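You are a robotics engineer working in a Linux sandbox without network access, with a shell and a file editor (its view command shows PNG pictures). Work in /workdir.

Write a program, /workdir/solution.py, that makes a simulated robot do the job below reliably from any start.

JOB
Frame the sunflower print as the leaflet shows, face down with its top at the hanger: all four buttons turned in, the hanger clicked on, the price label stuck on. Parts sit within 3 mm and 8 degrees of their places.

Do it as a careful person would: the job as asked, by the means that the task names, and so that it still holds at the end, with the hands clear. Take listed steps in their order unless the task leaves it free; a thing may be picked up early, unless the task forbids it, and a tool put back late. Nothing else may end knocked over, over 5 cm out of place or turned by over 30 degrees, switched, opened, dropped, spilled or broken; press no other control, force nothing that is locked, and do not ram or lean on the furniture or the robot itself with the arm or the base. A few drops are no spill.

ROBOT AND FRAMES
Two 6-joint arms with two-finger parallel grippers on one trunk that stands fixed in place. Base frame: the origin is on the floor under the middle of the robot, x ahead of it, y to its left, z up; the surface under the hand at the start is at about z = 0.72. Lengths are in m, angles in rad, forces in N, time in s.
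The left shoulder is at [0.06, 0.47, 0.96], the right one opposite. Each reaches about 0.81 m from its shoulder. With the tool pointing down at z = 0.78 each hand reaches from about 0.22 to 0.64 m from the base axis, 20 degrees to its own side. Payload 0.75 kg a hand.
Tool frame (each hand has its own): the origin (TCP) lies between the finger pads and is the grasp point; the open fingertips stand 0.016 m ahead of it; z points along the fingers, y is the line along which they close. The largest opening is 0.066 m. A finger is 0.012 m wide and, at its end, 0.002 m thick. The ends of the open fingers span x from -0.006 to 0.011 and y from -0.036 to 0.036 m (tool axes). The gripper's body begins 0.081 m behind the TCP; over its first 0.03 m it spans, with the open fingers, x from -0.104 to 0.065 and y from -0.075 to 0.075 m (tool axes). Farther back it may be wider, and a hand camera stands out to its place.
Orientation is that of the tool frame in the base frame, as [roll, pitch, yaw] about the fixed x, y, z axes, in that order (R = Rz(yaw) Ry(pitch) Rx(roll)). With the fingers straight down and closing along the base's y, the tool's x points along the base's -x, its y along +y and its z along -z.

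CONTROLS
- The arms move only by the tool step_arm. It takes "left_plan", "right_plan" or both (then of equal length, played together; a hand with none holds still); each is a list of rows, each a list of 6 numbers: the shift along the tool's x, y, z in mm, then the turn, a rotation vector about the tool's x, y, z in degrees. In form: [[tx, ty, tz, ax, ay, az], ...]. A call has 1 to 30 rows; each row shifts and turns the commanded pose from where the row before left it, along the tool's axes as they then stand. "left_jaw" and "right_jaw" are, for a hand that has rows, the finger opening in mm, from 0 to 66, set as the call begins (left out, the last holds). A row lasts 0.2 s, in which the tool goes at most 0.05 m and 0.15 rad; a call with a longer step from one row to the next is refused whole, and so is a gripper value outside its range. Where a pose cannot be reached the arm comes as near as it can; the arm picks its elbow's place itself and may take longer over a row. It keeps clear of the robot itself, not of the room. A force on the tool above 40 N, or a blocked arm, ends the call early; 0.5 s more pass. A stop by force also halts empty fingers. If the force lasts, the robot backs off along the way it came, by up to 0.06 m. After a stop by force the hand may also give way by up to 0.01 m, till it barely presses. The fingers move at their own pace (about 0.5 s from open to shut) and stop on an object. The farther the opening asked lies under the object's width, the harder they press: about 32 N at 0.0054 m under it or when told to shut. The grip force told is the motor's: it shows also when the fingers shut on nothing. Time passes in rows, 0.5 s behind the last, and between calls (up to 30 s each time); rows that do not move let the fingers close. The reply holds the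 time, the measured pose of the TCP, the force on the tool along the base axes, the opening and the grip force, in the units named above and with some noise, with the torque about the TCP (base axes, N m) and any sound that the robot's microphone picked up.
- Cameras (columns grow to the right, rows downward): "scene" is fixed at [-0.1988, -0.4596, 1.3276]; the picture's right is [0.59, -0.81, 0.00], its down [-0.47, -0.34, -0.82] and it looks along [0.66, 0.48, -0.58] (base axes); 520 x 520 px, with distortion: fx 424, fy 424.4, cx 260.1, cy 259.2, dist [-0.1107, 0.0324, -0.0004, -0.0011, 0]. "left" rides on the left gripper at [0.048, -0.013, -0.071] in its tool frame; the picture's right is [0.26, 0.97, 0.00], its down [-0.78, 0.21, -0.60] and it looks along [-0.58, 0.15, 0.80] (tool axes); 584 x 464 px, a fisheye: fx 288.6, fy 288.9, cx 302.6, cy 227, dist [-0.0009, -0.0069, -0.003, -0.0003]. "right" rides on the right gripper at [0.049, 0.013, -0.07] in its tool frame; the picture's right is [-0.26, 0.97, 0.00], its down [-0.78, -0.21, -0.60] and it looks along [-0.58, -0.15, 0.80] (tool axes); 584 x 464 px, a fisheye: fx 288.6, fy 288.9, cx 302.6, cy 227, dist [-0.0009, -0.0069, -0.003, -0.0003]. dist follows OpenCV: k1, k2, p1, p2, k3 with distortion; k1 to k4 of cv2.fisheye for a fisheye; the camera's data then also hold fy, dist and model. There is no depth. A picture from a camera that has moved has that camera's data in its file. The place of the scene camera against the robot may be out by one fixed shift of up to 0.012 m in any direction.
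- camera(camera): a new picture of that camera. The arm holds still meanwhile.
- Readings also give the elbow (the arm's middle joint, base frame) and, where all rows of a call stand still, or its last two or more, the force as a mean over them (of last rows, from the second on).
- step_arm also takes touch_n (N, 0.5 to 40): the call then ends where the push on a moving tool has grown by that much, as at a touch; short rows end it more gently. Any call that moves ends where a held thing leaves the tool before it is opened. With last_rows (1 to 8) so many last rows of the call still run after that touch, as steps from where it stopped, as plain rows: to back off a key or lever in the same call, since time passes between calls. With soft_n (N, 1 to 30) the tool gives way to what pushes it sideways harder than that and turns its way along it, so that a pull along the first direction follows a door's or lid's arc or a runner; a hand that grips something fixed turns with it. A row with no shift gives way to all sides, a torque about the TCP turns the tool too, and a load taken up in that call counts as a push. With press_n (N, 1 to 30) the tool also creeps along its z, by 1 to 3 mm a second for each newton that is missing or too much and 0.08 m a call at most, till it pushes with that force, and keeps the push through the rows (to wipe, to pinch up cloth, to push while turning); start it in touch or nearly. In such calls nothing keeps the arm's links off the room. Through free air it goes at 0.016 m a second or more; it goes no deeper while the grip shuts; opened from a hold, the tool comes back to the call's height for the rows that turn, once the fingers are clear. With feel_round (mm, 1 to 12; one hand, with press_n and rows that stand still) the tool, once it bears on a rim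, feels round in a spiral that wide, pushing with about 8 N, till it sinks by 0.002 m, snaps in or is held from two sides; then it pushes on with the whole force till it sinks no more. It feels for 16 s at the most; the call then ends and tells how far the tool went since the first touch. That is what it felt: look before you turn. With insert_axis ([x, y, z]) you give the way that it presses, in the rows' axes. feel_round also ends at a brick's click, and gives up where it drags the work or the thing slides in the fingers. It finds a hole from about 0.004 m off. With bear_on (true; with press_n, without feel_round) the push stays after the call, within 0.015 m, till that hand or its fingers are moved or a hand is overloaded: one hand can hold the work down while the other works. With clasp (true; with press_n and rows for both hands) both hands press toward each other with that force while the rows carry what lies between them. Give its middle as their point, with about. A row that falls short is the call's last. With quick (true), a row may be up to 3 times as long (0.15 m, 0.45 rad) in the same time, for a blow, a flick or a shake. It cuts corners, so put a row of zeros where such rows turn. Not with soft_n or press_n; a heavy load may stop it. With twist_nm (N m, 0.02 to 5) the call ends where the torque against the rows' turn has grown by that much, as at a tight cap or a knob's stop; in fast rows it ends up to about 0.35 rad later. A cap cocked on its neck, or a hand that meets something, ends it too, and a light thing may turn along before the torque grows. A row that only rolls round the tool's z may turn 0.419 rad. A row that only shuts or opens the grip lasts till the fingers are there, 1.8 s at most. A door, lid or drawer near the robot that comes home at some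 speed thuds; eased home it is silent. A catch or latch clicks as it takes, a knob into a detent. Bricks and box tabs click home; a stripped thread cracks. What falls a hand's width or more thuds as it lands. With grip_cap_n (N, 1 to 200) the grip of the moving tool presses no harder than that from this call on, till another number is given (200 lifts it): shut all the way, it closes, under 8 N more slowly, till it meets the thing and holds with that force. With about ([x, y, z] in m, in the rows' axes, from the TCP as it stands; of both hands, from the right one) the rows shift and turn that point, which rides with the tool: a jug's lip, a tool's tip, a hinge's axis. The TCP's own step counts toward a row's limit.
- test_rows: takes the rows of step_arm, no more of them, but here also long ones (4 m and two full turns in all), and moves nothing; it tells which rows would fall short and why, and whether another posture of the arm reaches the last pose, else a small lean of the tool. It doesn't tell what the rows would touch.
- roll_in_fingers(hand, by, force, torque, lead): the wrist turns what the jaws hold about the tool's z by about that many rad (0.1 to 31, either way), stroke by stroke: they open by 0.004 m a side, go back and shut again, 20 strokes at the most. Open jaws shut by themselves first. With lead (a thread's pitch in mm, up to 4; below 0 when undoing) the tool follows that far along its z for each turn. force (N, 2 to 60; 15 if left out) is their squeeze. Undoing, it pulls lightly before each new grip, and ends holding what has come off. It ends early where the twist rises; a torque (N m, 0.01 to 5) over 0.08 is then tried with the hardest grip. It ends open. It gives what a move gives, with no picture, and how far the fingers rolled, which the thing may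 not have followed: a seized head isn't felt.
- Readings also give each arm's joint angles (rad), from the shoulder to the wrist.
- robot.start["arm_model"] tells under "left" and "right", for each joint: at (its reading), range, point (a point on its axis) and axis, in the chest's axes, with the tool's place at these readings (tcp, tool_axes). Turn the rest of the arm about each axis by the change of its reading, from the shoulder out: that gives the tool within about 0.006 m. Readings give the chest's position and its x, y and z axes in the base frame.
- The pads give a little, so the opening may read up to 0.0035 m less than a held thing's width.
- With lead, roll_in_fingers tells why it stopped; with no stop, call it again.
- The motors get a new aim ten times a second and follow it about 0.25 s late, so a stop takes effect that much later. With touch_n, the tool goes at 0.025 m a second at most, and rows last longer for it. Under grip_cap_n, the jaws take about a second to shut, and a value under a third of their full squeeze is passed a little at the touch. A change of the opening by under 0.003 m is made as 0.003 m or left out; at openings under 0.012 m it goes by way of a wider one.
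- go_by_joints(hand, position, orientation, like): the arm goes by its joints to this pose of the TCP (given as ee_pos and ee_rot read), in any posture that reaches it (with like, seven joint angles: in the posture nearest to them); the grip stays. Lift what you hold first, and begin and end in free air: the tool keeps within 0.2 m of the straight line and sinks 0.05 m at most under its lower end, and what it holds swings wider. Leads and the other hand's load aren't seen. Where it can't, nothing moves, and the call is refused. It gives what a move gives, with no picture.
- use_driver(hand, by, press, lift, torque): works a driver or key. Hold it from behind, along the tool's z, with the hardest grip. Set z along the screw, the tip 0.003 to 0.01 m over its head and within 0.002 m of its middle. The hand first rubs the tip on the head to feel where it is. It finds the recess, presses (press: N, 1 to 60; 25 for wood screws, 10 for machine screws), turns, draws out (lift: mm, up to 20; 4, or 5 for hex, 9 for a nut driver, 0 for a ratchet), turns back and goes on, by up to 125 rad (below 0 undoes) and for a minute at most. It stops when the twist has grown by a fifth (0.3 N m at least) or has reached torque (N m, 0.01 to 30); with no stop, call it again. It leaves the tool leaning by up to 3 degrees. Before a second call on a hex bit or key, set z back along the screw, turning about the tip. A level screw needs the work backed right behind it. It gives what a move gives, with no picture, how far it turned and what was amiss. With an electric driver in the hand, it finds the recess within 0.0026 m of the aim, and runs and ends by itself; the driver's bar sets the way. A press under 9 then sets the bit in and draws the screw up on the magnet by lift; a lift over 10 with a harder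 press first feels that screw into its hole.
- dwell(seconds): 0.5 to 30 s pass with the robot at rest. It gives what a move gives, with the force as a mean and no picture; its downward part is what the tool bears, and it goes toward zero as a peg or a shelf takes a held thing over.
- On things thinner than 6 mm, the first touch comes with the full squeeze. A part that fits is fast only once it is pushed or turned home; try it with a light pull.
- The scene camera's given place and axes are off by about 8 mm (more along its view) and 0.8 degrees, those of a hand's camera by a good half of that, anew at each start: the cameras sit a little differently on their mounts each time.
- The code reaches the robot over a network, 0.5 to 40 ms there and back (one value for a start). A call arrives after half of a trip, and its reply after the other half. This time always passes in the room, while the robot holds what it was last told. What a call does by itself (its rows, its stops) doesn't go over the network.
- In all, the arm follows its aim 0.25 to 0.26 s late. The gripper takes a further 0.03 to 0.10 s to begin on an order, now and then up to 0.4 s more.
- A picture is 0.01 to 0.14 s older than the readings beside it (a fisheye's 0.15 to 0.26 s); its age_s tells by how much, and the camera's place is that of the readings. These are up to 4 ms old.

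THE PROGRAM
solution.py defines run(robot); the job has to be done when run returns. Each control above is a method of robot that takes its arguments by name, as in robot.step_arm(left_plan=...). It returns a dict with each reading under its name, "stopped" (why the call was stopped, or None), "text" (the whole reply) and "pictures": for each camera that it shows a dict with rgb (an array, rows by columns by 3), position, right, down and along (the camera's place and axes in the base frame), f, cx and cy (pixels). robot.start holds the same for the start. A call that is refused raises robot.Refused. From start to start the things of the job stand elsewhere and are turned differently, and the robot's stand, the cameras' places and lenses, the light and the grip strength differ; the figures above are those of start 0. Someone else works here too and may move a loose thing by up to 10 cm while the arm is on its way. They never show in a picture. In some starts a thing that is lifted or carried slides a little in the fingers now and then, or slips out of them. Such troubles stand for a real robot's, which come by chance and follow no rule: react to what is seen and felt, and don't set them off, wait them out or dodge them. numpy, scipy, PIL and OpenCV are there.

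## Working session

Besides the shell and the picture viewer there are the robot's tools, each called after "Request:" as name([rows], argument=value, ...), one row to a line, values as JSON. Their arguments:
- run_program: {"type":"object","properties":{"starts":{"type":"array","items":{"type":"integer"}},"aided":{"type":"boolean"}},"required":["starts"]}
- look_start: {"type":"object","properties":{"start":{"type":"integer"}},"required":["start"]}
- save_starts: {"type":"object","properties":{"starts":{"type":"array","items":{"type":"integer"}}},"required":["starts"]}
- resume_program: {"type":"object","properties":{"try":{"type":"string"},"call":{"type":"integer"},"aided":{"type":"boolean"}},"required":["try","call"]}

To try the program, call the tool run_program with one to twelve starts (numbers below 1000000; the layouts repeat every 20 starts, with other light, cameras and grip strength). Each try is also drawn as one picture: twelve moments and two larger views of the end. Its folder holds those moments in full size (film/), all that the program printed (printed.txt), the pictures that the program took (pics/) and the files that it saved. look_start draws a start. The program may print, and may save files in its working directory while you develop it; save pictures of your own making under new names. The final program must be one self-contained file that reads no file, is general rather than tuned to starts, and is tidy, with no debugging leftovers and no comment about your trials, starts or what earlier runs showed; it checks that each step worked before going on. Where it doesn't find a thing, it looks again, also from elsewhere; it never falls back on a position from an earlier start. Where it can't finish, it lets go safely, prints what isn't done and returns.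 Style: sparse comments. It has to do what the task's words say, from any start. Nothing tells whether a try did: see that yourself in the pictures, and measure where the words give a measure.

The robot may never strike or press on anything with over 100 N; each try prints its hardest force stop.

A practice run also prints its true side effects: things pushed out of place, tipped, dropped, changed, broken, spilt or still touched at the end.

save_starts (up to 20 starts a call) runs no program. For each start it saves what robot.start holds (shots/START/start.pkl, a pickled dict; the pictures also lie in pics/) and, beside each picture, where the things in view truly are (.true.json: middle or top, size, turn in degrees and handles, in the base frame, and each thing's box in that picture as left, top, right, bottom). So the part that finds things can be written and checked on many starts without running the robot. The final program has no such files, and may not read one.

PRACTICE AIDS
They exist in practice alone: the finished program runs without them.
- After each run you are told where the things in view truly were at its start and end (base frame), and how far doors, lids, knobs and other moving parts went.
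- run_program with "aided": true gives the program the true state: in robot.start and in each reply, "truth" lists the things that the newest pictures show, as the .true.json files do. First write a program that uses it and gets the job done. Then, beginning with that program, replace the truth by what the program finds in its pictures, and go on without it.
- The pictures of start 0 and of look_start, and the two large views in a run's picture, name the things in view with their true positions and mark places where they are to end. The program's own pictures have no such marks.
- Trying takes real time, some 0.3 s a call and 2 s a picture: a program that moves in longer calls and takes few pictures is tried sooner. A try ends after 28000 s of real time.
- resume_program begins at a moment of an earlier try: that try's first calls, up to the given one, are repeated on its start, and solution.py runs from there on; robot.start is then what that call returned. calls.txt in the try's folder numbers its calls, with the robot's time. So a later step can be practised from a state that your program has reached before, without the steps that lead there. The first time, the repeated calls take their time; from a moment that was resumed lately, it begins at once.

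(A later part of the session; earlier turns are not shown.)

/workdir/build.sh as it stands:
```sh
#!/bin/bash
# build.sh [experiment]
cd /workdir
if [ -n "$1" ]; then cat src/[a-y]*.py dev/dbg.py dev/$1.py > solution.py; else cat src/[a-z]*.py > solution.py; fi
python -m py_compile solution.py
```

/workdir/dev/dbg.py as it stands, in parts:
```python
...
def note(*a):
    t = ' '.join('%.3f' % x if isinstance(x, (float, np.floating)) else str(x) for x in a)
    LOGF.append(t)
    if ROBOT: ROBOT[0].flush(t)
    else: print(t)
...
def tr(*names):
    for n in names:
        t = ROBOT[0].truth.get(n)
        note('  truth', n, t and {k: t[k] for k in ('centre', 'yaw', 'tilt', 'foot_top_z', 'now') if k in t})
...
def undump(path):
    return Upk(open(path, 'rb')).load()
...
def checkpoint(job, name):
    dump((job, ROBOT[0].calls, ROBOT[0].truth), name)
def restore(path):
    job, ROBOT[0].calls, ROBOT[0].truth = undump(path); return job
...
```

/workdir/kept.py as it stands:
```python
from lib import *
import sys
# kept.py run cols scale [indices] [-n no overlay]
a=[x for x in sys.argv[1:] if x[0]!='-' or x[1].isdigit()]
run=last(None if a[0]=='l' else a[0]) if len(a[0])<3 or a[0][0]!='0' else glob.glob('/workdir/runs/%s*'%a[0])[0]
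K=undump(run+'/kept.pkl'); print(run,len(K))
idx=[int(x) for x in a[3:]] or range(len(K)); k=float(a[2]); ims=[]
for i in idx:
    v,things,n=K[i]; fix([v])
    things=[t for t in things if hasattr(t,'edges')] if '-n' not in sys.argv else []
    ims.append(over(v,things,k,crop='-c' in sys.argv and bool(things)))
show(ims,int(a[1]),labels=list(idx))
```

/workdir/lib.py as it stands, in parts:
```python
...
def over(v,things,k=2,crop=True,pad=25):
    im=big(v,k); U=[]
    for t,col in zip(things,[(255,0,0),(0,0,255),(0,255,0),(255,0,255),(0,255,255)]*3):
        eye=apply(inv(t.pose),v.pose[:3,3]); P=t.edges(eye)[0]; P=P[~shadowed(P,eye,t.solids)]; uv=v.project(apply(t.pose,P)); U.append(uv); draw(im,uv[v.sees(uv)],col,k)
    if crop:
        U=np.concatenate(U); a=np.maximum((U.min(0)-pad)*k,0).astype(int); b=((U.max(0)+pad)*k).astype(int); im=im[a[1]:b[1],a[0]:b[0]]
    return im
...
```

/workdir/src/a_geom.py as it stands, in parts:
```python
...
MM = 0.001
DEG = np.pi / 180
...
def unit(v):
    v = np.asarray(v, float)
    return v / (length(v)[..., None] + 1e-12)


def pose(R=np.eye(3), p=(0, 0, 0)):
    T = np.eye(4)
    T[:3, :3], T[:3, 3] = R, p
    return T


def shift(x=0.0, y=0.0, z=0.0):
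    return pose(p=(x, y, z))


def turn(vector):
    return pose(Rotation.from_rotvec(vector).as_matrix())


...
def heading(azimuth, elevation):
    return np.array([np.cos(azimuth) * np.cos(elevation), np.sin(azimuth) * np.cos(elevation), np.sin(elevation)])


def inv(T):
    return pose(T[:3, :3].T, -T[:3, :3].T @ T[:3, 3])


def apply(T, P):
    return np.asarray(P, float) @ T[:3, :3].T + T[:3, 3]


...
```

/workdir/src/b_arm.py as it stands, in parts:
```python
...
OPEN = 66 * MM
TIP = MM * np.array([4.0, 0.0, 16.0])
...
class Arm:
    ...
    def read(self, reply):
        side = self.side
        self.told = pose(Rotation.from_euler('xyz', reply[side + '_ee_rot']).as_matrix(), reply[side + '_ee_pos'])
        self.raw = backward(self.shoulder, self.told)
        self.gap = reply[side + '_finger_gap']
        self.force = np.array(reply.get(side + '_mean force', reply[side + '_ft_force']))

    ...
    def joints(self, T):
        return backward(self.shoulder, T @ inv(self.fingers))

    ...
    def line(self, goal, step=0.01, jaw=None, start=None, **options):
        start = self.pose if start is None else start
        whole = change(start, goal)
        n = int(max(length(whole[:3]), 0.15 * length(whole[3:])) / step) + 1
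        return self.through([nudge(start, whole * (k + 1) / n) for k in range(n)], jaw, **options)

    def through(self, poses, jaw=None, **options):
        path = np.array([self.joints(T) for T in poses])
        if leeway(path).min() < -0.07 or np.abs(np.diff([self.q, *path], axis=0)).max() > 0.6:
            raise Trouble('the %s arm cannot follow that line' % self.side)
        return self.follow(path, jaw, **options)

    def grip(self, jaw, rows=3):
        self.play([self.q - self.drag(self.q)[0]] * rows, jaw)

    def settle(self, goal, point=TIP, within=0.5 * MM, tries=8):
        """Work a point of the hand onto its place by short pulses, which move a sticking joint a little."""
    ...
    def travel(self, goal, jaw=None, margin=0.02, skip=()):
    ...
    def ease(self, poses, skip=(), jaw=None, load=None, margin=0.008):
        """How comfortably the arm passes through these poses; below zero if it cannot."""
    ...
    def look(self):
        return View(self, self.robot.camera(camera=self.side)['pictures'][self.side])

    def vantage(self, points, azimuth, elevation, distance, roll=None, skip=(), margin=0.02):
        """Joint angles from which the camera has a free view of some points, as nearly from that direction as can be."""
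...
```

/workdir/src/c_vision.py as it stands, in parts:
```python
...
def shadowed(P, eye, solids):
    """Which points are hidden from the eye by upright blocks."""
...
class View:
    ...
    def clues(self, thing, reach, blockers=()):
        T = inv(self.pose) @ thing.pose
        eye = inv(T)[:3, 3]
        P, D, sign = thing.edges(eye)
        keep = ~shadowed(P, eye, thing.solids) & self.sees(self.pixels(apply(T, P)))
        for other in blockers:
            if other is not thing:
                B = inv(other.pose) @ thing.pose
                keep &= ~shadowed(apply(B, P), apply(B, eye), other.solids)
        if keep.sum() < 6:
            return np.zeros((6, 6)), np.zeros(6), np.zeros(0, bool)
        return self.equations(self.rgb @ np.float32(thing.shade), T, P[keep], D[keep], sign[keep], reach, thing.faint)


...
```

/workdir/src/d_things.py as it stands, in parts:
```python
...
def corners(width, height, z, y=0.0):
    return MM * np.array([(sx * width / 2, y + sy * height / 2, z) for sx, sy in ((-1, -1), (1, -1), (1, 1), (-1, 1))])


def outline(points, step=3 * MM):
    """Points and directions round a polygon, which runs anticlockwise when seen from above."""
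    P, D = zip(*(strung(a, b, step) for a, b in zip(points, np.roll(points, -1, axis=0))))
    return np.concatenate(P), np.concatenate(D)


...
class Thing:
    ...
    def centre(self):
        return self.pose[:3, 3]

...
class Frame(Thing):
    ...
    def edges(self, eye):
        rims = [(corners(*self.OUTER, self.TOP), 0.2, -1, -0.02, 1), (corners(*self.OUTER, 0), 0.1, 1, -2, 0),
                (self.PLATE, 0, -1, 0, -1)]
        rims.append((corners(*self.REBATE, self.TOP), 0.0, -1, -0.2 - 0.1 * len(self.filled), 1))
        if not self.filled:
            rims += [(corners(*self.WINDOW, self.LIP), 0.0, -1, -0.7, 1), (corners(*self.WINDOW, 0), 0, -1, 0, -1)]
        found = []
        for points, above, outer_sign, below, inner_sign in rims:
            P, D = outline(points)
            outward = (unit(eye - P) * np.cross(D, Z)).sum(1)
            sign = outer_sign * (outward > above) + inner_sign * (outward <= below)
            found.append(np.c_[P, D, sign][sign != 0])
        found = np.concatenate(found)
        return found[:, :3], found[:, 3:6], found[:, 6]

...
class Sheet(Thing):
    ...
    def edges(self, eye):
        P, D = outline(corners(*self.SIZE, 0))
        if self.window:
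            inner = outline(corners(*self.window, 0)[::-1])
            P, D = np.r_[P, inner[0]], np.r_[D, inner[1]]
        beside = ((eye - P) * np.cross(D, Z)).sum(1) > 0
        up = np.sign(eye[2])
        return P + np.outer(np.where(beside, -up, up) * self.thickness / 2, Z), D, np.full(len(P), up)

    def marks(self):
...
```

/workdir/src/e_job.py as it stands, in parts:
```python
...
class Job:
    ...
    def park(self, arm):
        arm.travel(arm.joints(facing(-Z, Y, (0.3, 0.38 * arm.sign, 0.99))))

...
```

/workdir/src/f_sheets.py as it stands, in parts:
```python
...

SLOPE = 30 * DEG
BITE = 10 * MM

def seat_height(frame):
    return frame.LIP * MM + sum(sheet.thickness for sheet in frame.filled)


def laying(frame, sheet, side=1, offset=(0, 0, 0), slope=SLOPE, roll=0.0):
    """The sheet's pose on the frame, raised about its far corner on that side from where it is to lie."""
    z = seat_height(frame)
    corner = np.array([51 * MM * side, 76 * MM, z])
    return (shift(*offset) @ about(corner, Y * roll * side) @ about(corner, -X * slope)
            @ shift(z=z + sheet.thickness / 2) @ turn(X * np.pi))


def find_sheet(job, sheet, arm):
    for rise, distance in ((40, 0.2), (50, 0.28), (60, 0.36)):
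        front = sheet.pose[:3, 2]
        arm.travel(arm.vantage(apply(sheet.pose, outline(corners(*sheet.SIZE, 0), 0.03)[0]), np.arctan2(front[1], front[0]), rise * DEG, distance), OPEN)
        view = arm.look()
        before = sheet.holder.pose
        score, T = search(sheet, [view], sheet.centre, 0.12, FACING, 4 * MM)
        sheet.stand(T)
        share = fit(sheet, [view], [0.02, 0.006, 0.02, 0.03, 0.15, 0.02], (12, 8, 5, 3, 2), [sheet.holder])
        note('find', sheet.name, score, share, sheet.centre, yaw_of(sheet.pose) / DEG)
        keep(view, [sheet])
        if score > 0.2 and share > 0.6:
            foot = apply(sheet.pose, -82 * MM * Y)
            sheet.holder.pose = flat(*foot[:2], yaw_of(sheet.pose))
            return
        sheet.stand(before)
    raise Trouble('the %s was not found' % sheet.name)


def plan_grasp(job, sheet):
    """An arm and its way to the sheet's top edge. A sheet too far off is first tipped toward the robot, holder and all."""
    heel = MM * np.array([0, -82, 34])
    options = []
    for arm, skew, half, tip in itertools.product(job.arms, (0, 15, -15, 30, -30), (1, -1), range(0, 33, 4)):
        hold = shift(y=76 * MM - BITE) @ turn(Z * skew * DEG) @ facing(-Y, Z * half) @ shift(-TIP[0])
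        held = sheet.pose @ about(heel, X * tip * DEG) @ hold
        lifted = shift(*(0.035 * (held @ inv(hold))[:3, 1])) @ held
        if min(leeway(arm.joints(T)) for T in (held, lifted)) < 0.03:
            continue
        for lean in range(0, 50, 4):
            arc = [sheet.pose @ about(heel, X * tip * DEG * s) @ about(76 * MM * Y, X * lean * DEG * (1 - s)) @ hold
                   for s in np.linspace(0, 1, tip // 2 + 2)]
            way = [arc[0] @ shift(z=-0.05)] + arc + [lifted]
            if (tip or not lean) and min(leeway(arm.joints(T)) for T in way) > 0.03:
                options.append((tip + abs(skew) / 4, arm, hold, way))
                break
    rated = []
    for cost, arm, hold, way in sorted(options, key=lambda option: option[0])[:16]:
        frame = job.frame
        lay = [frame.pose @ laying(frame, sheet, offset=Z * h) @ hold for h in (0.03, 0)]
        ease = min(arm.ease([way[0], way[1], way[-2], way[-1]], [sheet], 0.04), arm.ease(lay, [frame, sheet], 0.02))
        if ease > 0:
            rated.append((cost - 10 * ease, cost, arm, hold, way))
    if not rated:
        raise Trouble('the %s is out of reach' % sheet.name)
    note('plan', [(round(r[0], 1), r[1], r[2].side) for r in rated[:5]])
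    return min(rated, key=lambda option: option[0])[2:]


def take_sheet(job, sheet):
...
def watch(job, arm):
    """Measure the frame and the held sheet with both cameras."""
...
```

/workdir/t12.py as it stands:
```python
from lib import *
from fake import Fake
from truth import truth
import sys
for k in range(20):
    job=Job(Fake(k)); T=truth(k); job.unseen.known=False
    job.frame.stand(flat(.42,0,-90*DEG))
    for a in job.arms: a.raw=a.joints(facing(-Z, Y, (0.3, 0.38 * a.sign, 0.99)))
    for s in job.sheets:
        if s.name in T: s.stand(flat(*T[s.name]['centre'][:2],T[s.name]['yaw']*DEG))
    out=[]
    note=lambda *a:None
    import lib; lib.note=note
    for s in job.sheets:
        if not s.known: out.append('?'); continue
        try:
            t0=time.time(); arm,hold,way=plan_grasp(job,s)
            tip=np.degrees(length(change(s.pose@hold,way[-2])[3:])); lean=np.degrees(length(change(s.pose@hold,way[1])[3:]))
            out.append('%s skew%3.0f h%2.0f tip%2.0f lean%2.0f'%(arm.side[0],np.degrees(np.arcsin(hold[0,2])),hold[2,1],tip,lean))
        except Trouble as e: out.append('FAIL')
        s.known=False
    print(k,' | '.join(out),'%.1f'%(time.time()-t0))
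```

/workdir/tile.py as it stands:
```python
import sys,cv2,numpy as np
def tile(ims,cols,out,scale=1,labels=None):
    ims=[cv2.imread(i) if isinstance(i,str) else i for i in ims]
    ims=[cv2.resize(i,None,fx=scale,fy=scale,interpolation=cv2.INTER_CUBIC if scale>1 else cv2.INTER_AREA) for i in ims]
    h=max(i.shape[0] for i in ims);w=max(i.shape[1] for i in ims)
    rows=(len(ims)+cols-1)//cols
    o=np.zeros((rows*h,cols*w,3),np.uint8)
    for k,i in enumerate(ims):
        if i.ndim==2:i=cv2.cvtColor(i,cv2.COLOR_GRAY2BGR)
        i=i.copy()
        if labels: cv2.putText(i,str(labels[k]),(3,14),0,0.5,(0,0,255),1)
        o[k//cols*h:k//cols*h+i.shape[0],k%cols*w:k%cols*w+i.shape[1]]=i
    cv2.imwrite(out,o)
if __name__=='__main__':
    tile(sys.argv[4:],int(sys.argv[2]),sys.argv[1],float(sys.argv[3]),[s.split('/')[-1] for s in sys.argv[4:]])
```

View /workdir/v/a.png

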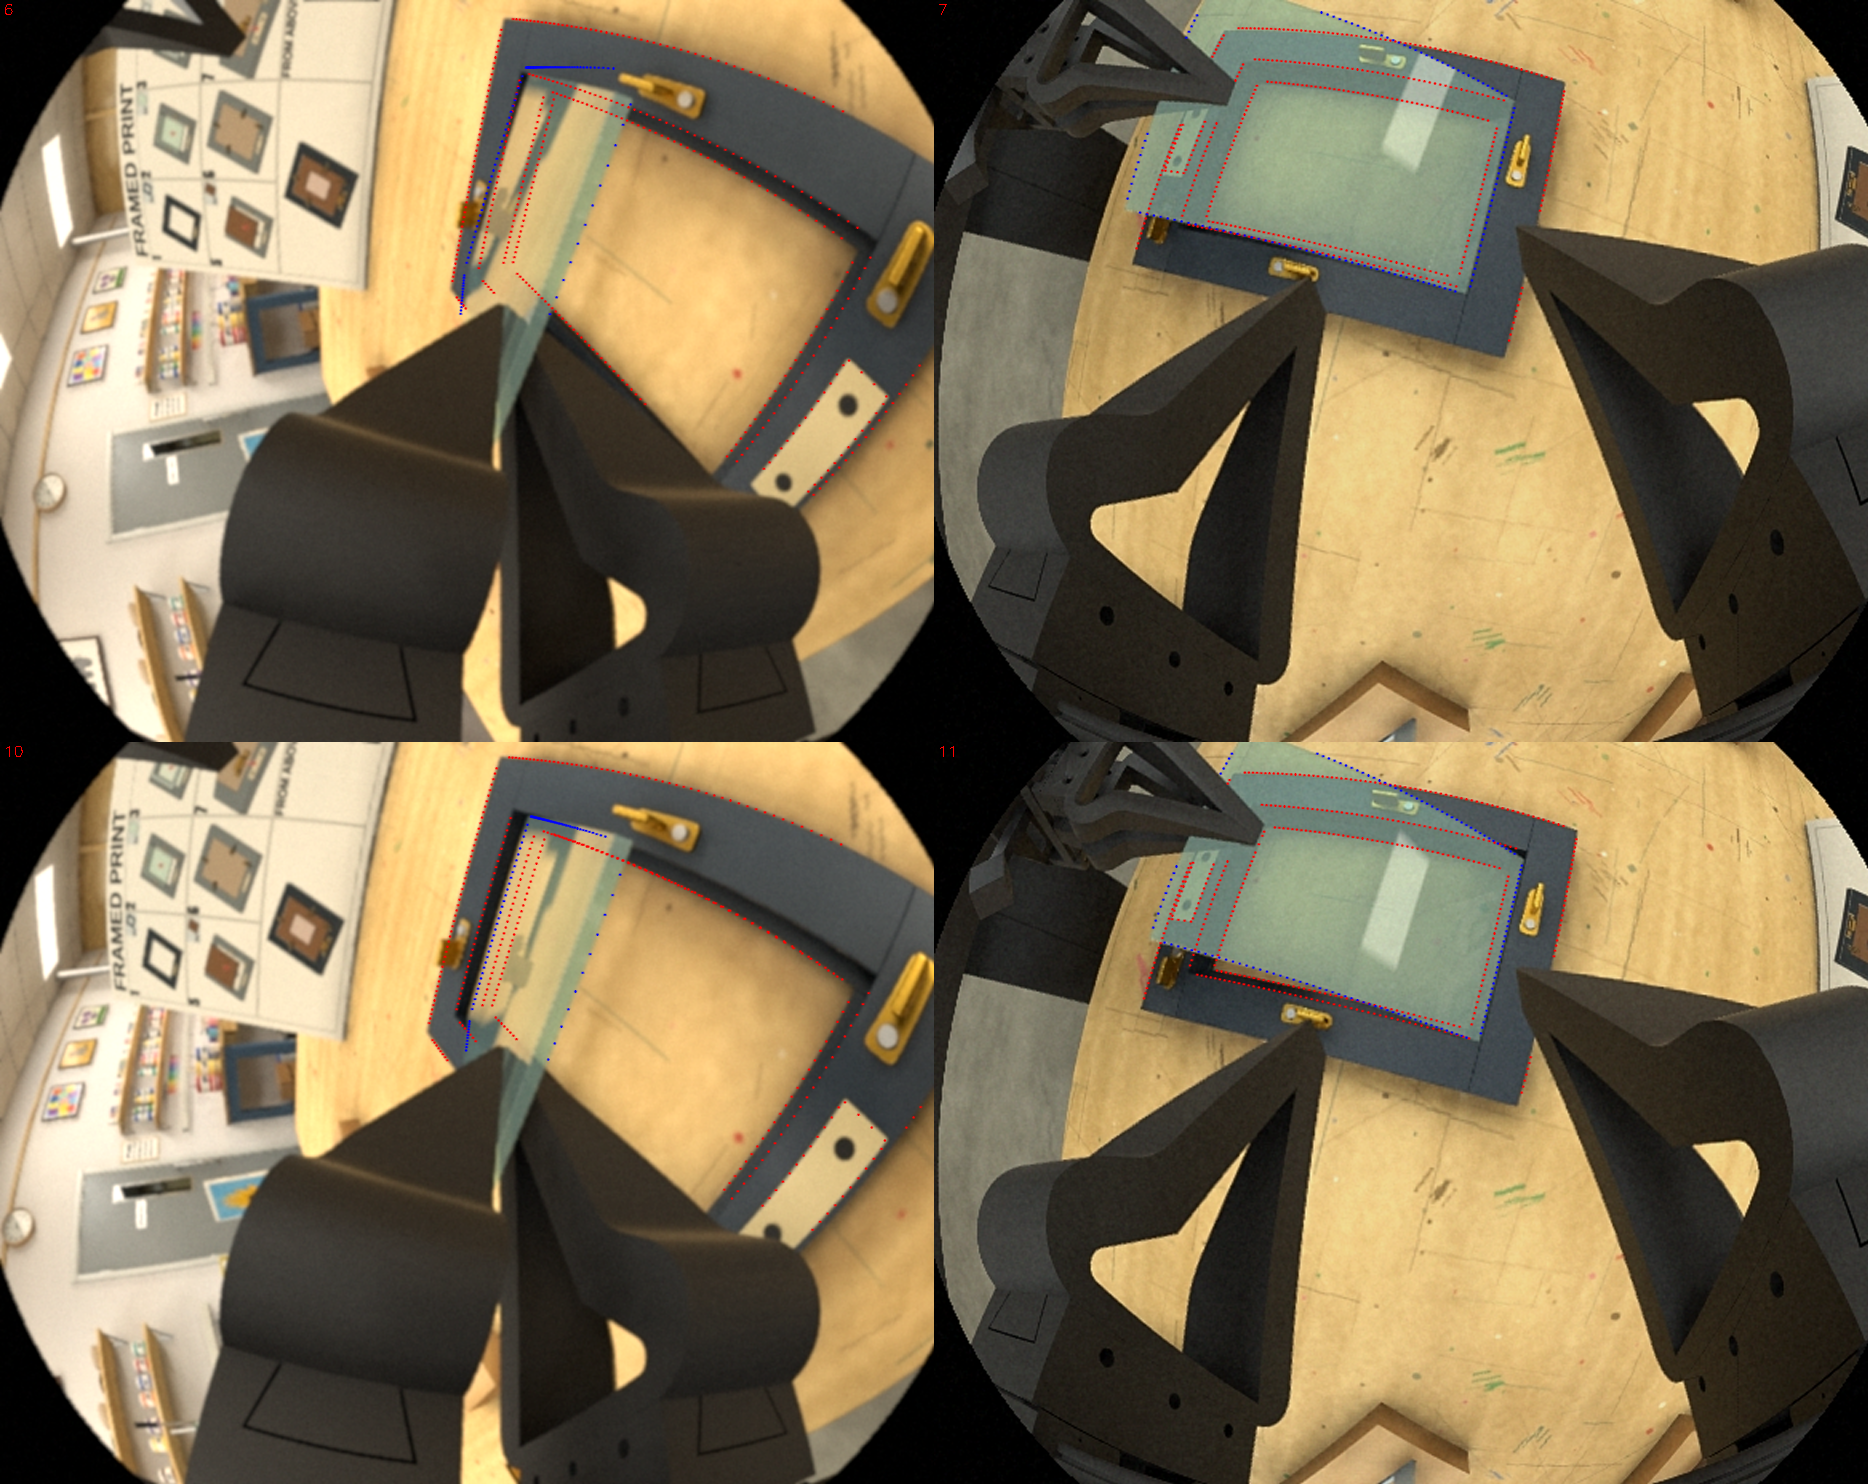

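```bash
cd /workdir && python - <<'E'
s=open('src/d_things.py').read()
s=s.replace("""        up = np.sign(eye[2])
        return P + np.outer(np.where(beside, -up, up) * self.thickness / 2, Z), D, np.full(len(P), up)
""","""        up, clear = np.sign(eye[2]), np.abs(unit(eye - P)[:, 2]) > 0.3
        P = P + np.outer(np.where(beside, -up, up) * self.thickness / 2, Z)
        return P[clear], D[clear], np.full(clear.sum(), up)
""")
open('src/d_things.py','w').write(s)
s=open('src/c_vision.py').read()
s=s.replace("""        keep = ~shadowed(P, eye, thing.solids) & self""","""        if not len(P):
            return np.zeros((6, 6)), np.zeros(6), np.zeros(0, bool)
        keep = ~shadowed(P, eye, thing.solids) & self""")
open('src/c_vision.py','w').write(s)
s=open('lib.py').read()
s=s.replace("P=t.edges(eye)[0]; P=P[~shadowed(P,eye,t.solids)]; uv","P=t.edges(eye)[0]\n        if not len(P): continue\n        P=P[~shadowed(P,eye,t.solids)]; uv")
open('lib.py','w').write(s)
E
cat >> src/f_sheets.py <<'E'


def enter(job, arm, side):
    """Lower one far corner into the rebate, push it into the frame's corner, and bring the other one down."""
    frame, (sheet, _) = job.frame, arm.load
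    depth = frame.TOP - seat_height(frame) / MM
    sunk = 0.0 if frame.filled else 4.0
    roll = (depth - sunk + 4) / 102

    def hand(x, y, z, tilt=roll):
        return frame.pose @ laying(frame, sheet, side, MM * np.array([x * side, y, z]), roll=tilt) @ inv(arm.load[1])

    corner = MM * np.array([51 * side, -76, 0])
    for height, within in ((depth + 3, 1.2), (sunk + 0.5, 0.8)):
        goal = hand(-4, -6, height)
        arm.line(goal, 0.004)
        note('settle', arm.settle(goal, apply(arm.load[1], corner), within * MM) / MM)
        watch(job, arm)
    way = [hand(*step) for step in np.linspace((-4, -6, sunk, roll), (2, 2, sunk, roll), 6)[1:]]
    way += [hand(*step) for step in np.linspace((2, 2, sunk, roll), (4.5, 4, sunk, 0), 7)[1:]]
    way += [hand(*step) for step in np.linspace((4.5, 4, sunk, 0), (4, 6, 0, 0), 3)[1:]]
    arm.through(way, free=False)
    watch(job, arm)


def let_down(job, arm, gap=0.036, pitch=60 * DEG):
    """Open the fingers and let the sheet's near edge slide down the lower one."""
    frame, (sheet, grip) = job.frame, arm.load
    far = np.array([0, 76.3 * MM, seat_height(frame)])
    tip = TIP + Y * gap / 2 * np.sign(grip[1, 2])

    def hand(slope, steep):
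        edge = far + 0.152 * heading(-np.pi / 2, slope)
        return shift(*edge) @ turn(X * (np.pi - steep)) @ shift(0, -76 * MM, -gap / 2) @ inv(grip)

    slopes = np.arange(5, 25, 0.1) * DEG
    heights = [apply(hand(slope, pitch), tip)[2] for slope in slopes]
    lowest = np.interp((frame.TOP + 5) * MM, heights, slopes)
    way = [frame.pose @ hand(*step) for step in np.linspace((SLOPE - gap / 0.3, SLOPE), (lowest, pitch), 14)]
    arm.load = None
    arm.through(way[:1] + way, gap, free=False)
    note('settle', arm.settle(way[-1], tip, 1.5 * MM, 4) / MM)
    tr(sheet.name, 'picture frame'); keep(arm.look(), [frame]); keep(arm.other.look(), [frame])
    back = -0.084 - apply(hand(lowest, pitch), tip)[1]
    arm.line(shift(*frame.pose[:3, 1] * back) @ way[-1], 0.002)
    tr(sheet.name, 'picture frame'); keep(arm.look(), [frame]); keep(arm.other.look(), [frame])
    arm.line(arm.pose @ shift(z=-0.05))


def lay_sheet(job, sheet):
    frame = job.frame
    arm = take_sheet(job, sheet); tr(sheet.name)
    arm.travel(arm.joints(frame.pose @ laying(frame, sheet, offset=Z * 0.035) @ inv(arm.load[1])))
    sheet.pose, sheet.known = arm.pose @ arm.load[1], True
    watcher = arm.other
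    watcher.travel(watcher.vantage(apply(frame.pose, outline(corners(151, 110, 16, 45), 0.02)[0]),
                                   60 * DEG * watcher.sign, 68 * DEG, 0.18, margin=0.03), OPEN)
    watch(job, arm)
    checkpoint(job, 'hover%d' % len(frame.filled))
    enter(job, arm, 1 if frame.centre[1] > 0 else -1)
    tr(sheet.name, 'picture frame')
    let_down(job, arm)
    sheet.pose, sheet.known = frame.pose @ laying(frame, sheet, slope=0), False
    keep(watcher.look(), [frame, sheet]); tr(sheet.name, 'picture frame')
    frame.filled.append(sheet)
    for a in (arm, watcher):
        job.park(a)
E
cat > dev/s6.py <<'E'
@experiment
def run(robot):
    job = restore('/workdir/runs/013_start7/squared.pkl')
    for sheet in job.sheets:
        lay_sheet(job, sheet)
    checkpoint(job, 'filled')
E
./build.sh s6
```

```text
(no output)
```

Request:
resume_program(try="runs/013_start7", call=59, aided=true)

```text
start 7: the program crashed; ended at 198 s after 32 calls; force stops 0; side effects: framing glass is still touched; picture: runs/015_start7/film.png
truly, at the start (base frame, m): picture frame middle [0.476, 0.002, 0.728], turned -82.0 degrees; glass pane middle [0.496, 0.304, 0.802], turned -83.0 degrees; window mat middle [0.516, -0.334, 0.802], turned -114.0 degrees; sunflower print middle [0.634, 0.315, 0.802], turned -107.0 degrees; backing board middle [0.732, -0.311, 0.802], turned -99.0 degrees; price label middle [0.31, -0.364, 0.795], turned -81.0 degrees; picture hanger middle [0.311, 0.279, 0.725], turned -180.0 degrees; left turn button middle [0.47, 0.062, 0.741], turned to 0.0 degrees (shut 0.0, open 90.0); hanger block middle [0.39, 0.24, 0.729], turned -90.0 degrees; top turn button middle [0.398, -0.061, 0.741], turned to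 0.0 degrees (shut 0.0, open 90.0); bottom turn button middle [0.558, 0.033, 0.741], turned to 0.0 degrees (shut 0.0, open 90.0); right turn button middle [0.482, -0.058, 0.741], turned to 0.0 degrees (shut 0.0, open 90.0); label feeder middle [0.355, -0.357, 0.757], turned -81.0 degrees; sheet holder middle [0.497, 0.304, 0.731], turned -83.0 degrees; sheet holder middle [0.515, -0.333, 0.731], turned -114.0 degrees; sheet holder middle [0.635, 0.314, 0.731], turned -107.0 degrees
truly, at the end (base frame, m): picture frame middle [0.418, 0.004, 0.728], turned -88.0 degrees; glass pane middle [0.428, 0.005, 0.765], turned -89.0 degrees; window mat middle [0.516, -0.334, 0.802], turned -114.0 degrees; sunflower print middle [0.634, 0.315, 0.802], turned -107.0 degrees; backing board middle [0.732, -0.311, 0.802], turned -99.0 degrees; price label middle [0.31, -0.364, 0.795], turned -81.0 degrees; picture hanger middle [0.311, 0.279, 0.725], turned -180.0 degrees; top turn button middle [0.334, -0.051, 0.741], turned to 0.0 degrees (shut 0.0, open 90.0); left turn button middle [0.418, 0.064, 0.741], turned to 0.0 degrees (shut 0.0, open 90.0); right turn button middle [0.418, -0.057, 0.741], turned to 0.0 degrees (shut 0.0, open 90.0); bottom turn button middle [0.503, 0.026, 0.741], turned to 0.0 degrees (shut 0.0, open 90.0); hanger block middle [0.39, 0.24, 0.729], turned -90.0 degrees; sheet holder middle [0.515, -0.333, 0.731], turned -114.0 degrees; sheet holder middle [0.495, 0.304, 0.731], turned -84.0 degrees; label feeder middle [0.355, -0.357, 0.757], turned -81.0 degrees; framing leaflet middle [0.816, -0.01, 0.853], turned -88.0 degrees
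truly, parts that move: left turn button turns from 0 (shut) to 90 (open) degrees: 0 at the start, 0 to 0 on the way, 0 at the end; top turn button turns from 0 (shut) to 90 (open) degrees: 0 at the start, 0 to 0 on the way, 0 at the end; bottom turn button turns from 0 (shut) to 90 (open) degrees: 0 at the start, 0 to 0 on the way, 0 at the end; right turn button turns from 0 (shut) to 90 (open) degrees: 0 at the start, 0 to 0 on the way, 0 at the end
Traceback (most recent call last):
  File "solution.py", line 1191, in run
    try: body(robot)
         ~~~~^^^^^^^
  File "solution.py", line 1198, in run
    lay_sheet(job, sheet)
    ~~~~~~~~~^^^^^^^^^^^^
  File "solution.py", line 1109, in lay_sheet
    let_down(job, arm)
    ~~~~~~~~^^^^^^^^^^
  File "solution.py", line 1088, in let_down
    arm.through(way[:1] + way, gap, free=False)
    ~~~~~~~~~~~^^^^^^^^^^^^^^^^^^^^^^^^^^^^^^^^
  File "solution.py", line 300, in through
    raise Trouble('the %s arm cannot follow that line' % self.side)
<run_path>.Trouble: the left arm cannot follow that line
```

```bash
cd /workdir && R=$(ls -d runs/* | tail -1); echo $R; cat $R/notes.txt | sed "s/'centre': //; s/'foot_top_z': //; s/np.float64//g"; cat $R/printed.txt | tail
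```

```text
runs/015_start7
[61 146s] find glass pane 0.964 0.929 [0.5005 0.3032 0.8016] -84.367
[61 146s] plan [((-5.7), 0.0, 'left'), ((-5.4), 0.0, 'left'), ((-2.9), 3.75, 'left'), ((-2.7), 3.75, 'left'), ((-0.4), 3.75, 'left')]
[64 155s] above 1.368
[66 157s] at 1.450
[67 158s] gap 1.600 [ 1.6767 -0.0037 -1.3773  1.5602 -1.6967 -3.0386]
[68 160s] gap 1.600
[69 160s]   truth glass pane {[0.493, 0.306, 0.835], 'yaw': -84.0, 'tilt': 89, [0.759, 0.911]}
[75 184s] watch [0.8  0.99] [-1.3 -0.6  0.  -5.5  0.2  6.5] corners [[-54.6, 78.6, 40.5], [47.4, 77.4, 41.2]] frame [418.9  -2.5 720.3] -89.663
[75 184s] dumped hover0
[81 191s] settle 0.448
[83 191s] watch [0.76 0.97] [ 0.2 -3.1 -1.   3.5 -2.9  1.6] corners [[-47.2, 73.2, 18.8], [54.2, 74.0, 29.6]] frame [418.9  -2.3 720.4] -89.892
[86 195s] settle 0.442
[88 195s] watch [0.79 0.94] [-0.1 -0.3 -0.2 -0.5 -1.   2.1] corners [[-46.2, 70.9, 10.6], [55.3, 70.3, 20.4]] frame [418.9  -1.8 720.6] -89.502
[91 198s] watch [0.84 0.92] [-0.   4.3  1.3 -3.2  8.8 -7.9] corners [[-51.3, 75.6, 6.1], [50.7, 74.9, 6.4]] frame [420.1   1.4 721.1] -88.703
[91 198s]   truth glass pane {[0.428, 0.005, 0.765], 'yaw': -89.0, 'tilt': 30, [0.725, 0.804]}
[91 198s]   truth picture frame {[0.418, 0.004, 0.728], 'yaw': -88.0, 'tilt': 0, [0.72, 0.736]}
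[91 198s] dumped kept
[91 198s] dumped lags
    ~~~~~~~~~^^^^^^^^^^^^
  File "solution.py", line 1109, in lay_sheet
    let_down(job, arm)
    ~~~~~~~~^^^^^^^^^^
  File "solution.py", line 1088, in let_down
    arm.through(way[:1] + way, gap, free=False)
    ~~~~~~~~~~~^^^^^^^^^^^^^^^^^^^^^^^^^^^^^^^^
  File "solution.py", line 300, in through
    raise Trouble('the %s arm cannot follow that line' % self.side)
<run_path>.Trouble: the left arm cannot follow that line
```

```bash
cd /workdir && python kept.py l 2 2.5 4 6 8 10 -c && python - <<'E'
from lib import *
job=undump('runs/015_start7/hover0.pkl')[0]; arm=job.left; frame=job.frame; sheet,grip=arm.load
for s in (30,45,60):
    T=frame.pose@shift(0,-.07,.045)@turn(X*(np.pi-s*DEG))@shift(0,-.076,-.018)@inv(grip); print(arm.joints(T))
E
```

```text
/workdir/runs/015_start7 11
[-1.2948  0.942   1.413   1.338   1.0327  2.4962]
[-1.2297  0.8823  1.3819  1.0294  0.8955  2.7851]
[-1.1525  0.8695  1.2985  0.646   0.869  -3.1337]
```

View /workdir/v/a.png

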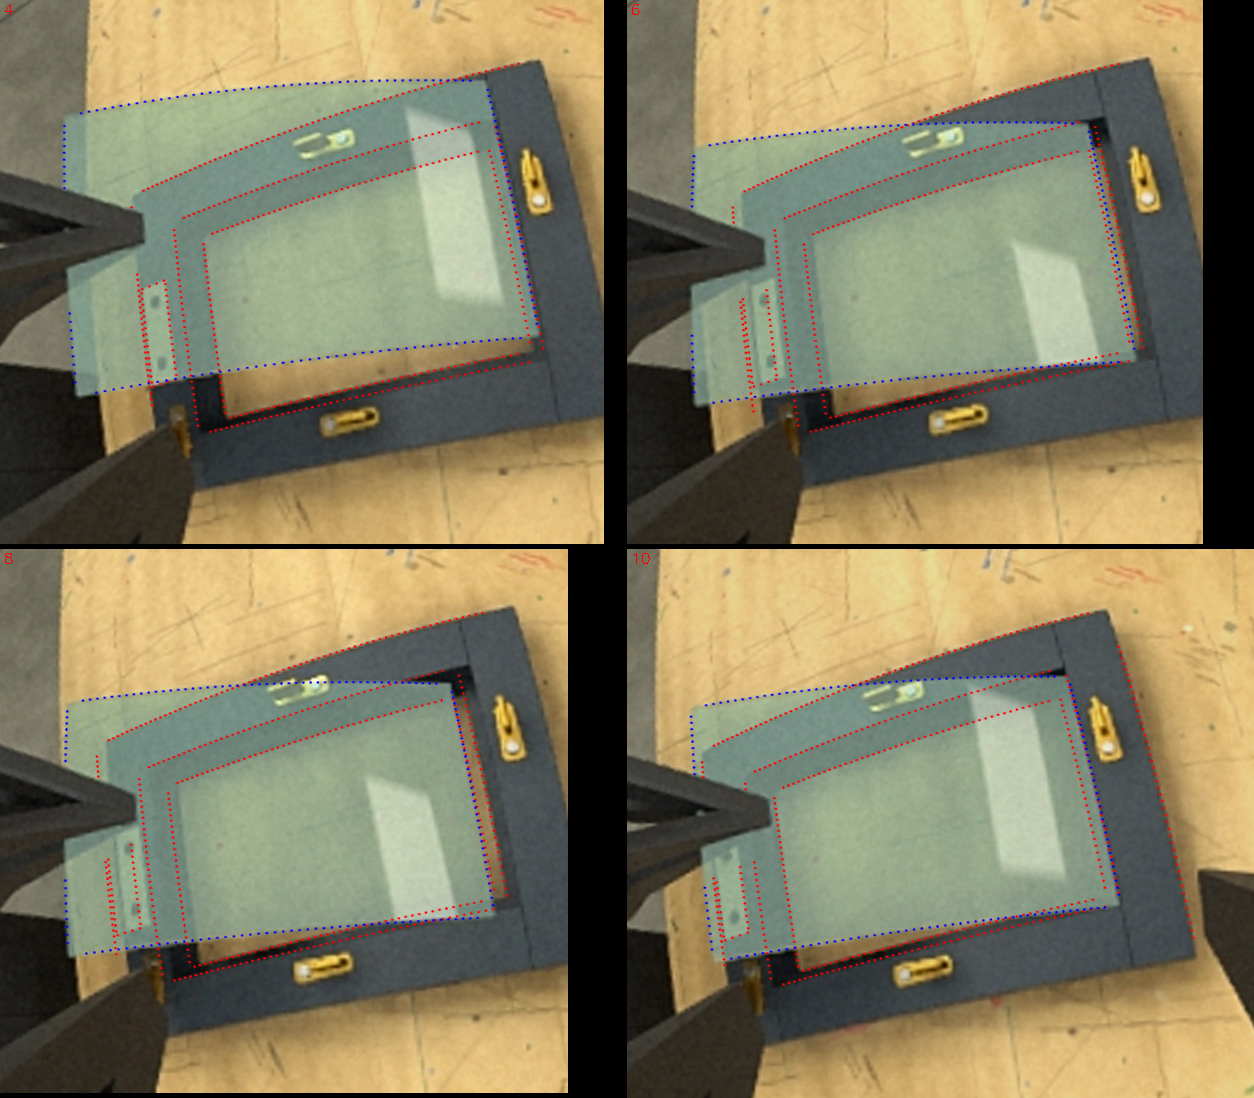

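```bash
cd /workdir && python - <<'E'
s=open('src/d_things.py').read()
s=s.replace("0.2, -1, -0.02, 1), (corners(*self.OUTER, 0), 0.1, 1, -2, 0)","0.2, -1, 0, 1), (corners(*self.OUTER, 0), 0, 1, -2, 0)")
open('src/d_things.py','w').write(s)
s=open('src/f_sheets.py').read()
a=s.index("def let_down("); b=s.index("def lay_sheet(")
s=s[:a]+'''def let_down(job, arm):
    frame, (sheet, grip) = job.frame, arm.load
    *way, out = release(frame, grip)
    arm.load = None
    arm.through(way[:1] + way, CHUTE, free=False)
    note('settle', arm.settle(way[-1], TIP, 1.5 * MM, 4) / MM)
    tr(sheet.name, 'picture frame'); keep(arm.look(), [frame]); keep(arm.other.look(), [frame])
    arm.line(out, 0.002)
    tr(sheet.name, 'picture frame'); keep(arm.look(), [frame])
    arm.line(out @ shift(z=-0.05))


'''+s[b:]
s=s.replace('''def find_sheet(''','''def release(frame, grip):
    """Poses of the open hand in which a sheet's near edge slides down the lower finger and off its tip."""
    far = np.array([0, 76.3 * MM, seat_height(frame)])
    tip = TIP + Y * CHUTE / 2 * np.sign(grip[1, 2])

    def hand(slope, pitch):
        edge = far + 0.152 * heading(-np.pi / 2, slope)
        return shift(*edge) @ turn(X * (np.pi - pitch)) @ shift(0, -76 * MM, -CHUTE / 2) @ inv(grip)

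    slopes = np.array([5, 25]) * DEG
    lowest = np.interp((frame.TOP + 5) * MM, [apply(hand(slope, STEEP), tip)[2] for slope in slopes], slopes)
    way = [hand(*step) for step in np.linspace((SLOPE - CHUTE / 0.3, SLOPE), (lowest, STEEP), 14)]
    way.append(shift(y=-0.084 - apply(way[-1], tip)[1]) @ way[-1])
    return [frame.pose @ T for T in way]


def find_sheet(''')
s=s.replace("SLOPE = 30 * DEG\nBITE = 10 * MM","SLOPE, STEEP = 30 * DEG, 60 * DEG\nBITE, CHUTE = 10 * MM, 36 * MM")
s=s.replace("""for h in (0.03, 0)]
""","""for h in (0.03, 0)] + release(frame, inv(hold))[::7]
""")
s=s.replace("arm.ease(lay, [frame, sheet], 0.02)","arm.ease(lay, [frame, sheet], 0.02, margin=0)")
open('src/f_sheets.py','w').write(s)
E
python t12.py | cut -c1-140; ./build.sh s6; cat > notes.sh <<'E'
#!/bin/bash
R=$(ls -d /workdir/runs/* | tail -${1:-1} | head -1); echo $R; cat $R/notes.txt | grep -v -e 'sight ' -e calibrated -e 'dumped [kl]' | sed "s/'centre': //; s/'foot_top_z': //; s/np.float64//g; s/  */ /g"; tail -4 $R/printed.txt
E
chmod +x notes.sh
```

```text
0 l skew  0 h-1 tip 0 lean 0 | r skew  0 h 1 tip 0 lean 0 | l skew  0 h-1 tip 4 lean 8 | r skew  0 h 1 tip 0 lean 0 0.3
1 l skew  0 h-1 tip 0 lean 0 | r skew  0 h 1 tip 0 lean 0 | l skew  0 h-1 tip 0 lean 0 | r skew  0 h 1 tip 0 lean 0 0.2
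2 l skew  0 h-1 tip 0 lean 0 | r skew  0 h 1 tip 0 lean 0 | l skew  0 h-1 tip 0 lean 0 | r skew  0 h 1 tip 0 lean 0 0.3
3 l skew  0 h-1 tip 0 lean 0 | r skew  0 h 1 tip 0 lean 0 | l skew  0 h-1 tip 0 lean 0 | r skew  0 h 1 tip 4 lean 4 0.3
4 l skew  0 h-1 tip 0 lean 0 | r skew  0 h 1 tip 0 lean 0 | l skew  0 h-1 tip 0 lean 0 | r skew  0 h 1 tip 8 lean12 0.4
5 l skew  0 h-1 tip 0 lean 0 | r skew  0 h 1 tip 0 lean 0 | l skew  0 h-1 tip 0 lean 0 | r skew  0 h 1 tip 0 lean 0 0.3
6 l skew  0 h-1 tip 0 lean 0 | r skew  0 h 1 tip 0 lean 0 | l skew  0 h-1 tip 0 lean 0 | r skew  0 h 1 tip 0 lean 0 0.2
7 l skew  0 h-1 tip 0 lean 0 | r skew  0 h 1 tip 0 lean 0 | l skew  0 h-1 tip 4 lean 4 | r skew-15 h-1 tip16 lean28 0.5
8 l skew  0 h-1 tip 0 lean 0 | r skew  0 h 1 tip 0 lean 0 | l skew  0 h-1 tip 8 lean12 | r skew  0 h 1 tip 0 lean 0 0.3
9 l skew  0 h-1 tip 0 lean 0 | r skew  0 h 1 tip 0 lean 0 | l skew  0 h-1 tip 0 lean 0 | r skew-15 h 1 tip12 lean20 0.4
10 l skew  0 h-1 tip 0 lean 0 | r skew  0 h 1 tip 0 lean 0 | l skew  0 h-1 tip 4 lean 4 | r skew  0 h 1 tip 0 lean 0 0.3
11 l skew  0 h-1 tip 0 lean 0 | r skew  0 h 1 tip 0 lean 0 | l skew  0 h-1 tip 0 lean 0 | r skew  0 h 1 tip 8 lean12 0.4
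12 l skew  0 h-1 tip 0 lean 0 | r skew  0 h 1 tip 0 lean 0 | l skew  0 h-1 tip 0 lean 0 | r skew  0 h 1 tip16 lean24 0.6
13 l skew  0 h-1 tip 0 lean 0 | r skew  0 h 1 tip 0 lean 0 | l skew  0 h-1 tip 0 lean 0 | r skew  0 h 1 tip12 lean20 0.5
14 l skew  0 h-1 tip 0 lean 0 | r skew  0 h 1 tip 0 lean 0 | l skew 15 h-1 tip 8 lean12 | r skew-15 h 1 tip16 lean28 0.4
15 l skew  0 h-1 tip 0 lean 0 | r skew  0 h 1 tip 0 lean 0 | l skew  0 h-1 tip 0 lean 0 | r skew  0 h 1 tip20 lean32 0.6
16 l skew  0 h-1 tip 0 lean 0 | r skew  0 h 1 tip 0 lean 0 | l skew  0 h-1 tip 0 lean 0 | r skew  0 h 1 tip 4 lean 4 0.3
17 l skew  0 h-1 tip 0 lean 0 | r skew  0 h 1 tip 0 lean 0 | l skew  0 h-1 tip 0 lean 0 | r skew-15 h-1 tip 4 lean 4 0.3
18 l skew  0 h-1 tip 0 lean 0 | r skew  0 h 1 tip 0 lean 0 | l skew  0 h-1 tip 0 lean 0 | r skew  0 h 1 tip 0 lean 0 0.2
19 l skew  0 h-1 tip 0 lean 0 | r skew  0 h 1 tip 0 lean 0 | l skew  0 h-1 tip 0 lean 0 | r skew-15 h 1 tip 4 lean 4 0.3
```

Request:
resume_program(try="runs/013_start7", call=59, aided=true)

```text
start 7: the program ran to its end; ended at 471 s after 205 calls; force stops 0; side effects: none; picture: runs/016_start7/film.png
truly, at the start (base frame, m): picture frame middle [0.476, 0.002, 0.728], turned -82.0 degrees; glass pane middle [0.496, 0.304, 0.802], turned -83.0 degrees; window mat middle [0.516, -0.334, 0.802], turned -114.0 degrees; sunflower print middle [0.634, 0.315, 0.802], turned -107.0 degrees; backing board middle [0.732, -0.311, 0.802], turned -99.0 degrees; price label middle [0.31, -0.364, 0.795], turned -81.0 degrees; picture hanger middle [0.311, 0.279, 0.725], turned -180.0 degrees; left turn button middle [0.47, 0.062, 0.741], turned to 0.0 degrees (shut 0.0, open 90.0); hanger block middle [0.39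, 0.24, 0.729], turned -90.0 degrees; top turn button middle [0.398, -0.061, 0.741], turned to 0.0 degrees (shut 0.0, open 90.0); bottom turn button middle [0.558, 0.033, 0.741], turned to 0.0 degrees (shut 0.0, open 90.0); right turn button middle [0.482, -0.058, 0.741], turned to 0.0 degrees (shut 0.0, open 90.0); label feeder middle [0.355, -0.357, 0.757], turned -81.0 degrees; sheet holder middle [0.497, 0.304, 0.731], turned -83.0 degrees; sheet holder middle [0.515, -0.333, 0.731], turned -114.0 degrees; sheet holder middle [0.635, 0.314, 0.731], turned -107.0 degrees
truly, at the end (base frame, m): picture frame middle [0.429, 0.0, 0.728], turned -89.0 degrees; glass pane middle [0.37, -0.005, 0.744], turned -94.0 degrees; window mat middle [0.398, -0.004, 0.745], turned -93.0 degrees; sunflower print middle [0.399, 0.001, 0.747], turned -81.0 degrees; backing board middle [0.421, 0.003, 0.749], turned -89.0 degrees; price label middle [0.31, -0.364, 0.795], turned -81.0 degrees; picture hanger middle [0.311, 0.279, 0.725], turned -180.0 degrees; label feeder middle [0.355, -0.357, 0.757], turned -81.0 degrees; hanger block middle [0.39, 0.24, 0.729], turned -90.0 degrees; sheet holder middle [0.496, 0.305, 0.731], turned -84.0 degrees; sheet holder middle [0.514, -0.334, 0.731], turned -114.0 degrees; top turn button middle [0.344, -0.053, 0.741], turned to -0.0 degrees (shut 0.0, open 90.0); right turn button middle [0.427, -0.061, 0.741], turned to -0.0 degrees (shut 0.0, open 90.0); left turn button middle [0.43, 0.061, 0.741], turned to 0.0 degrees (shut 0.0, open 90.0); sheet holder middle [0.641, 0.292, 0.731], turned -88.0 degrees
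truly, parts that move: left turn button turns from 0 (shut) to 90 (open) degrees: 0 at the start, 0 to 0 on the way, 0 at the end; top turn button turns from 0 (shut) to 90 (open) degrees: 0 at the start, 0 to 0 on the way, -0 at the end; bottom turn button turns from 0 (shut) to 90 (open) degrees: 0 at the start, 0 to 0 on the way, 0 at the end; right turn button turns from 0 (shut) to 90 (open) degrees: 0 at the start, 0 to 0 on the way, -0 at the end
```

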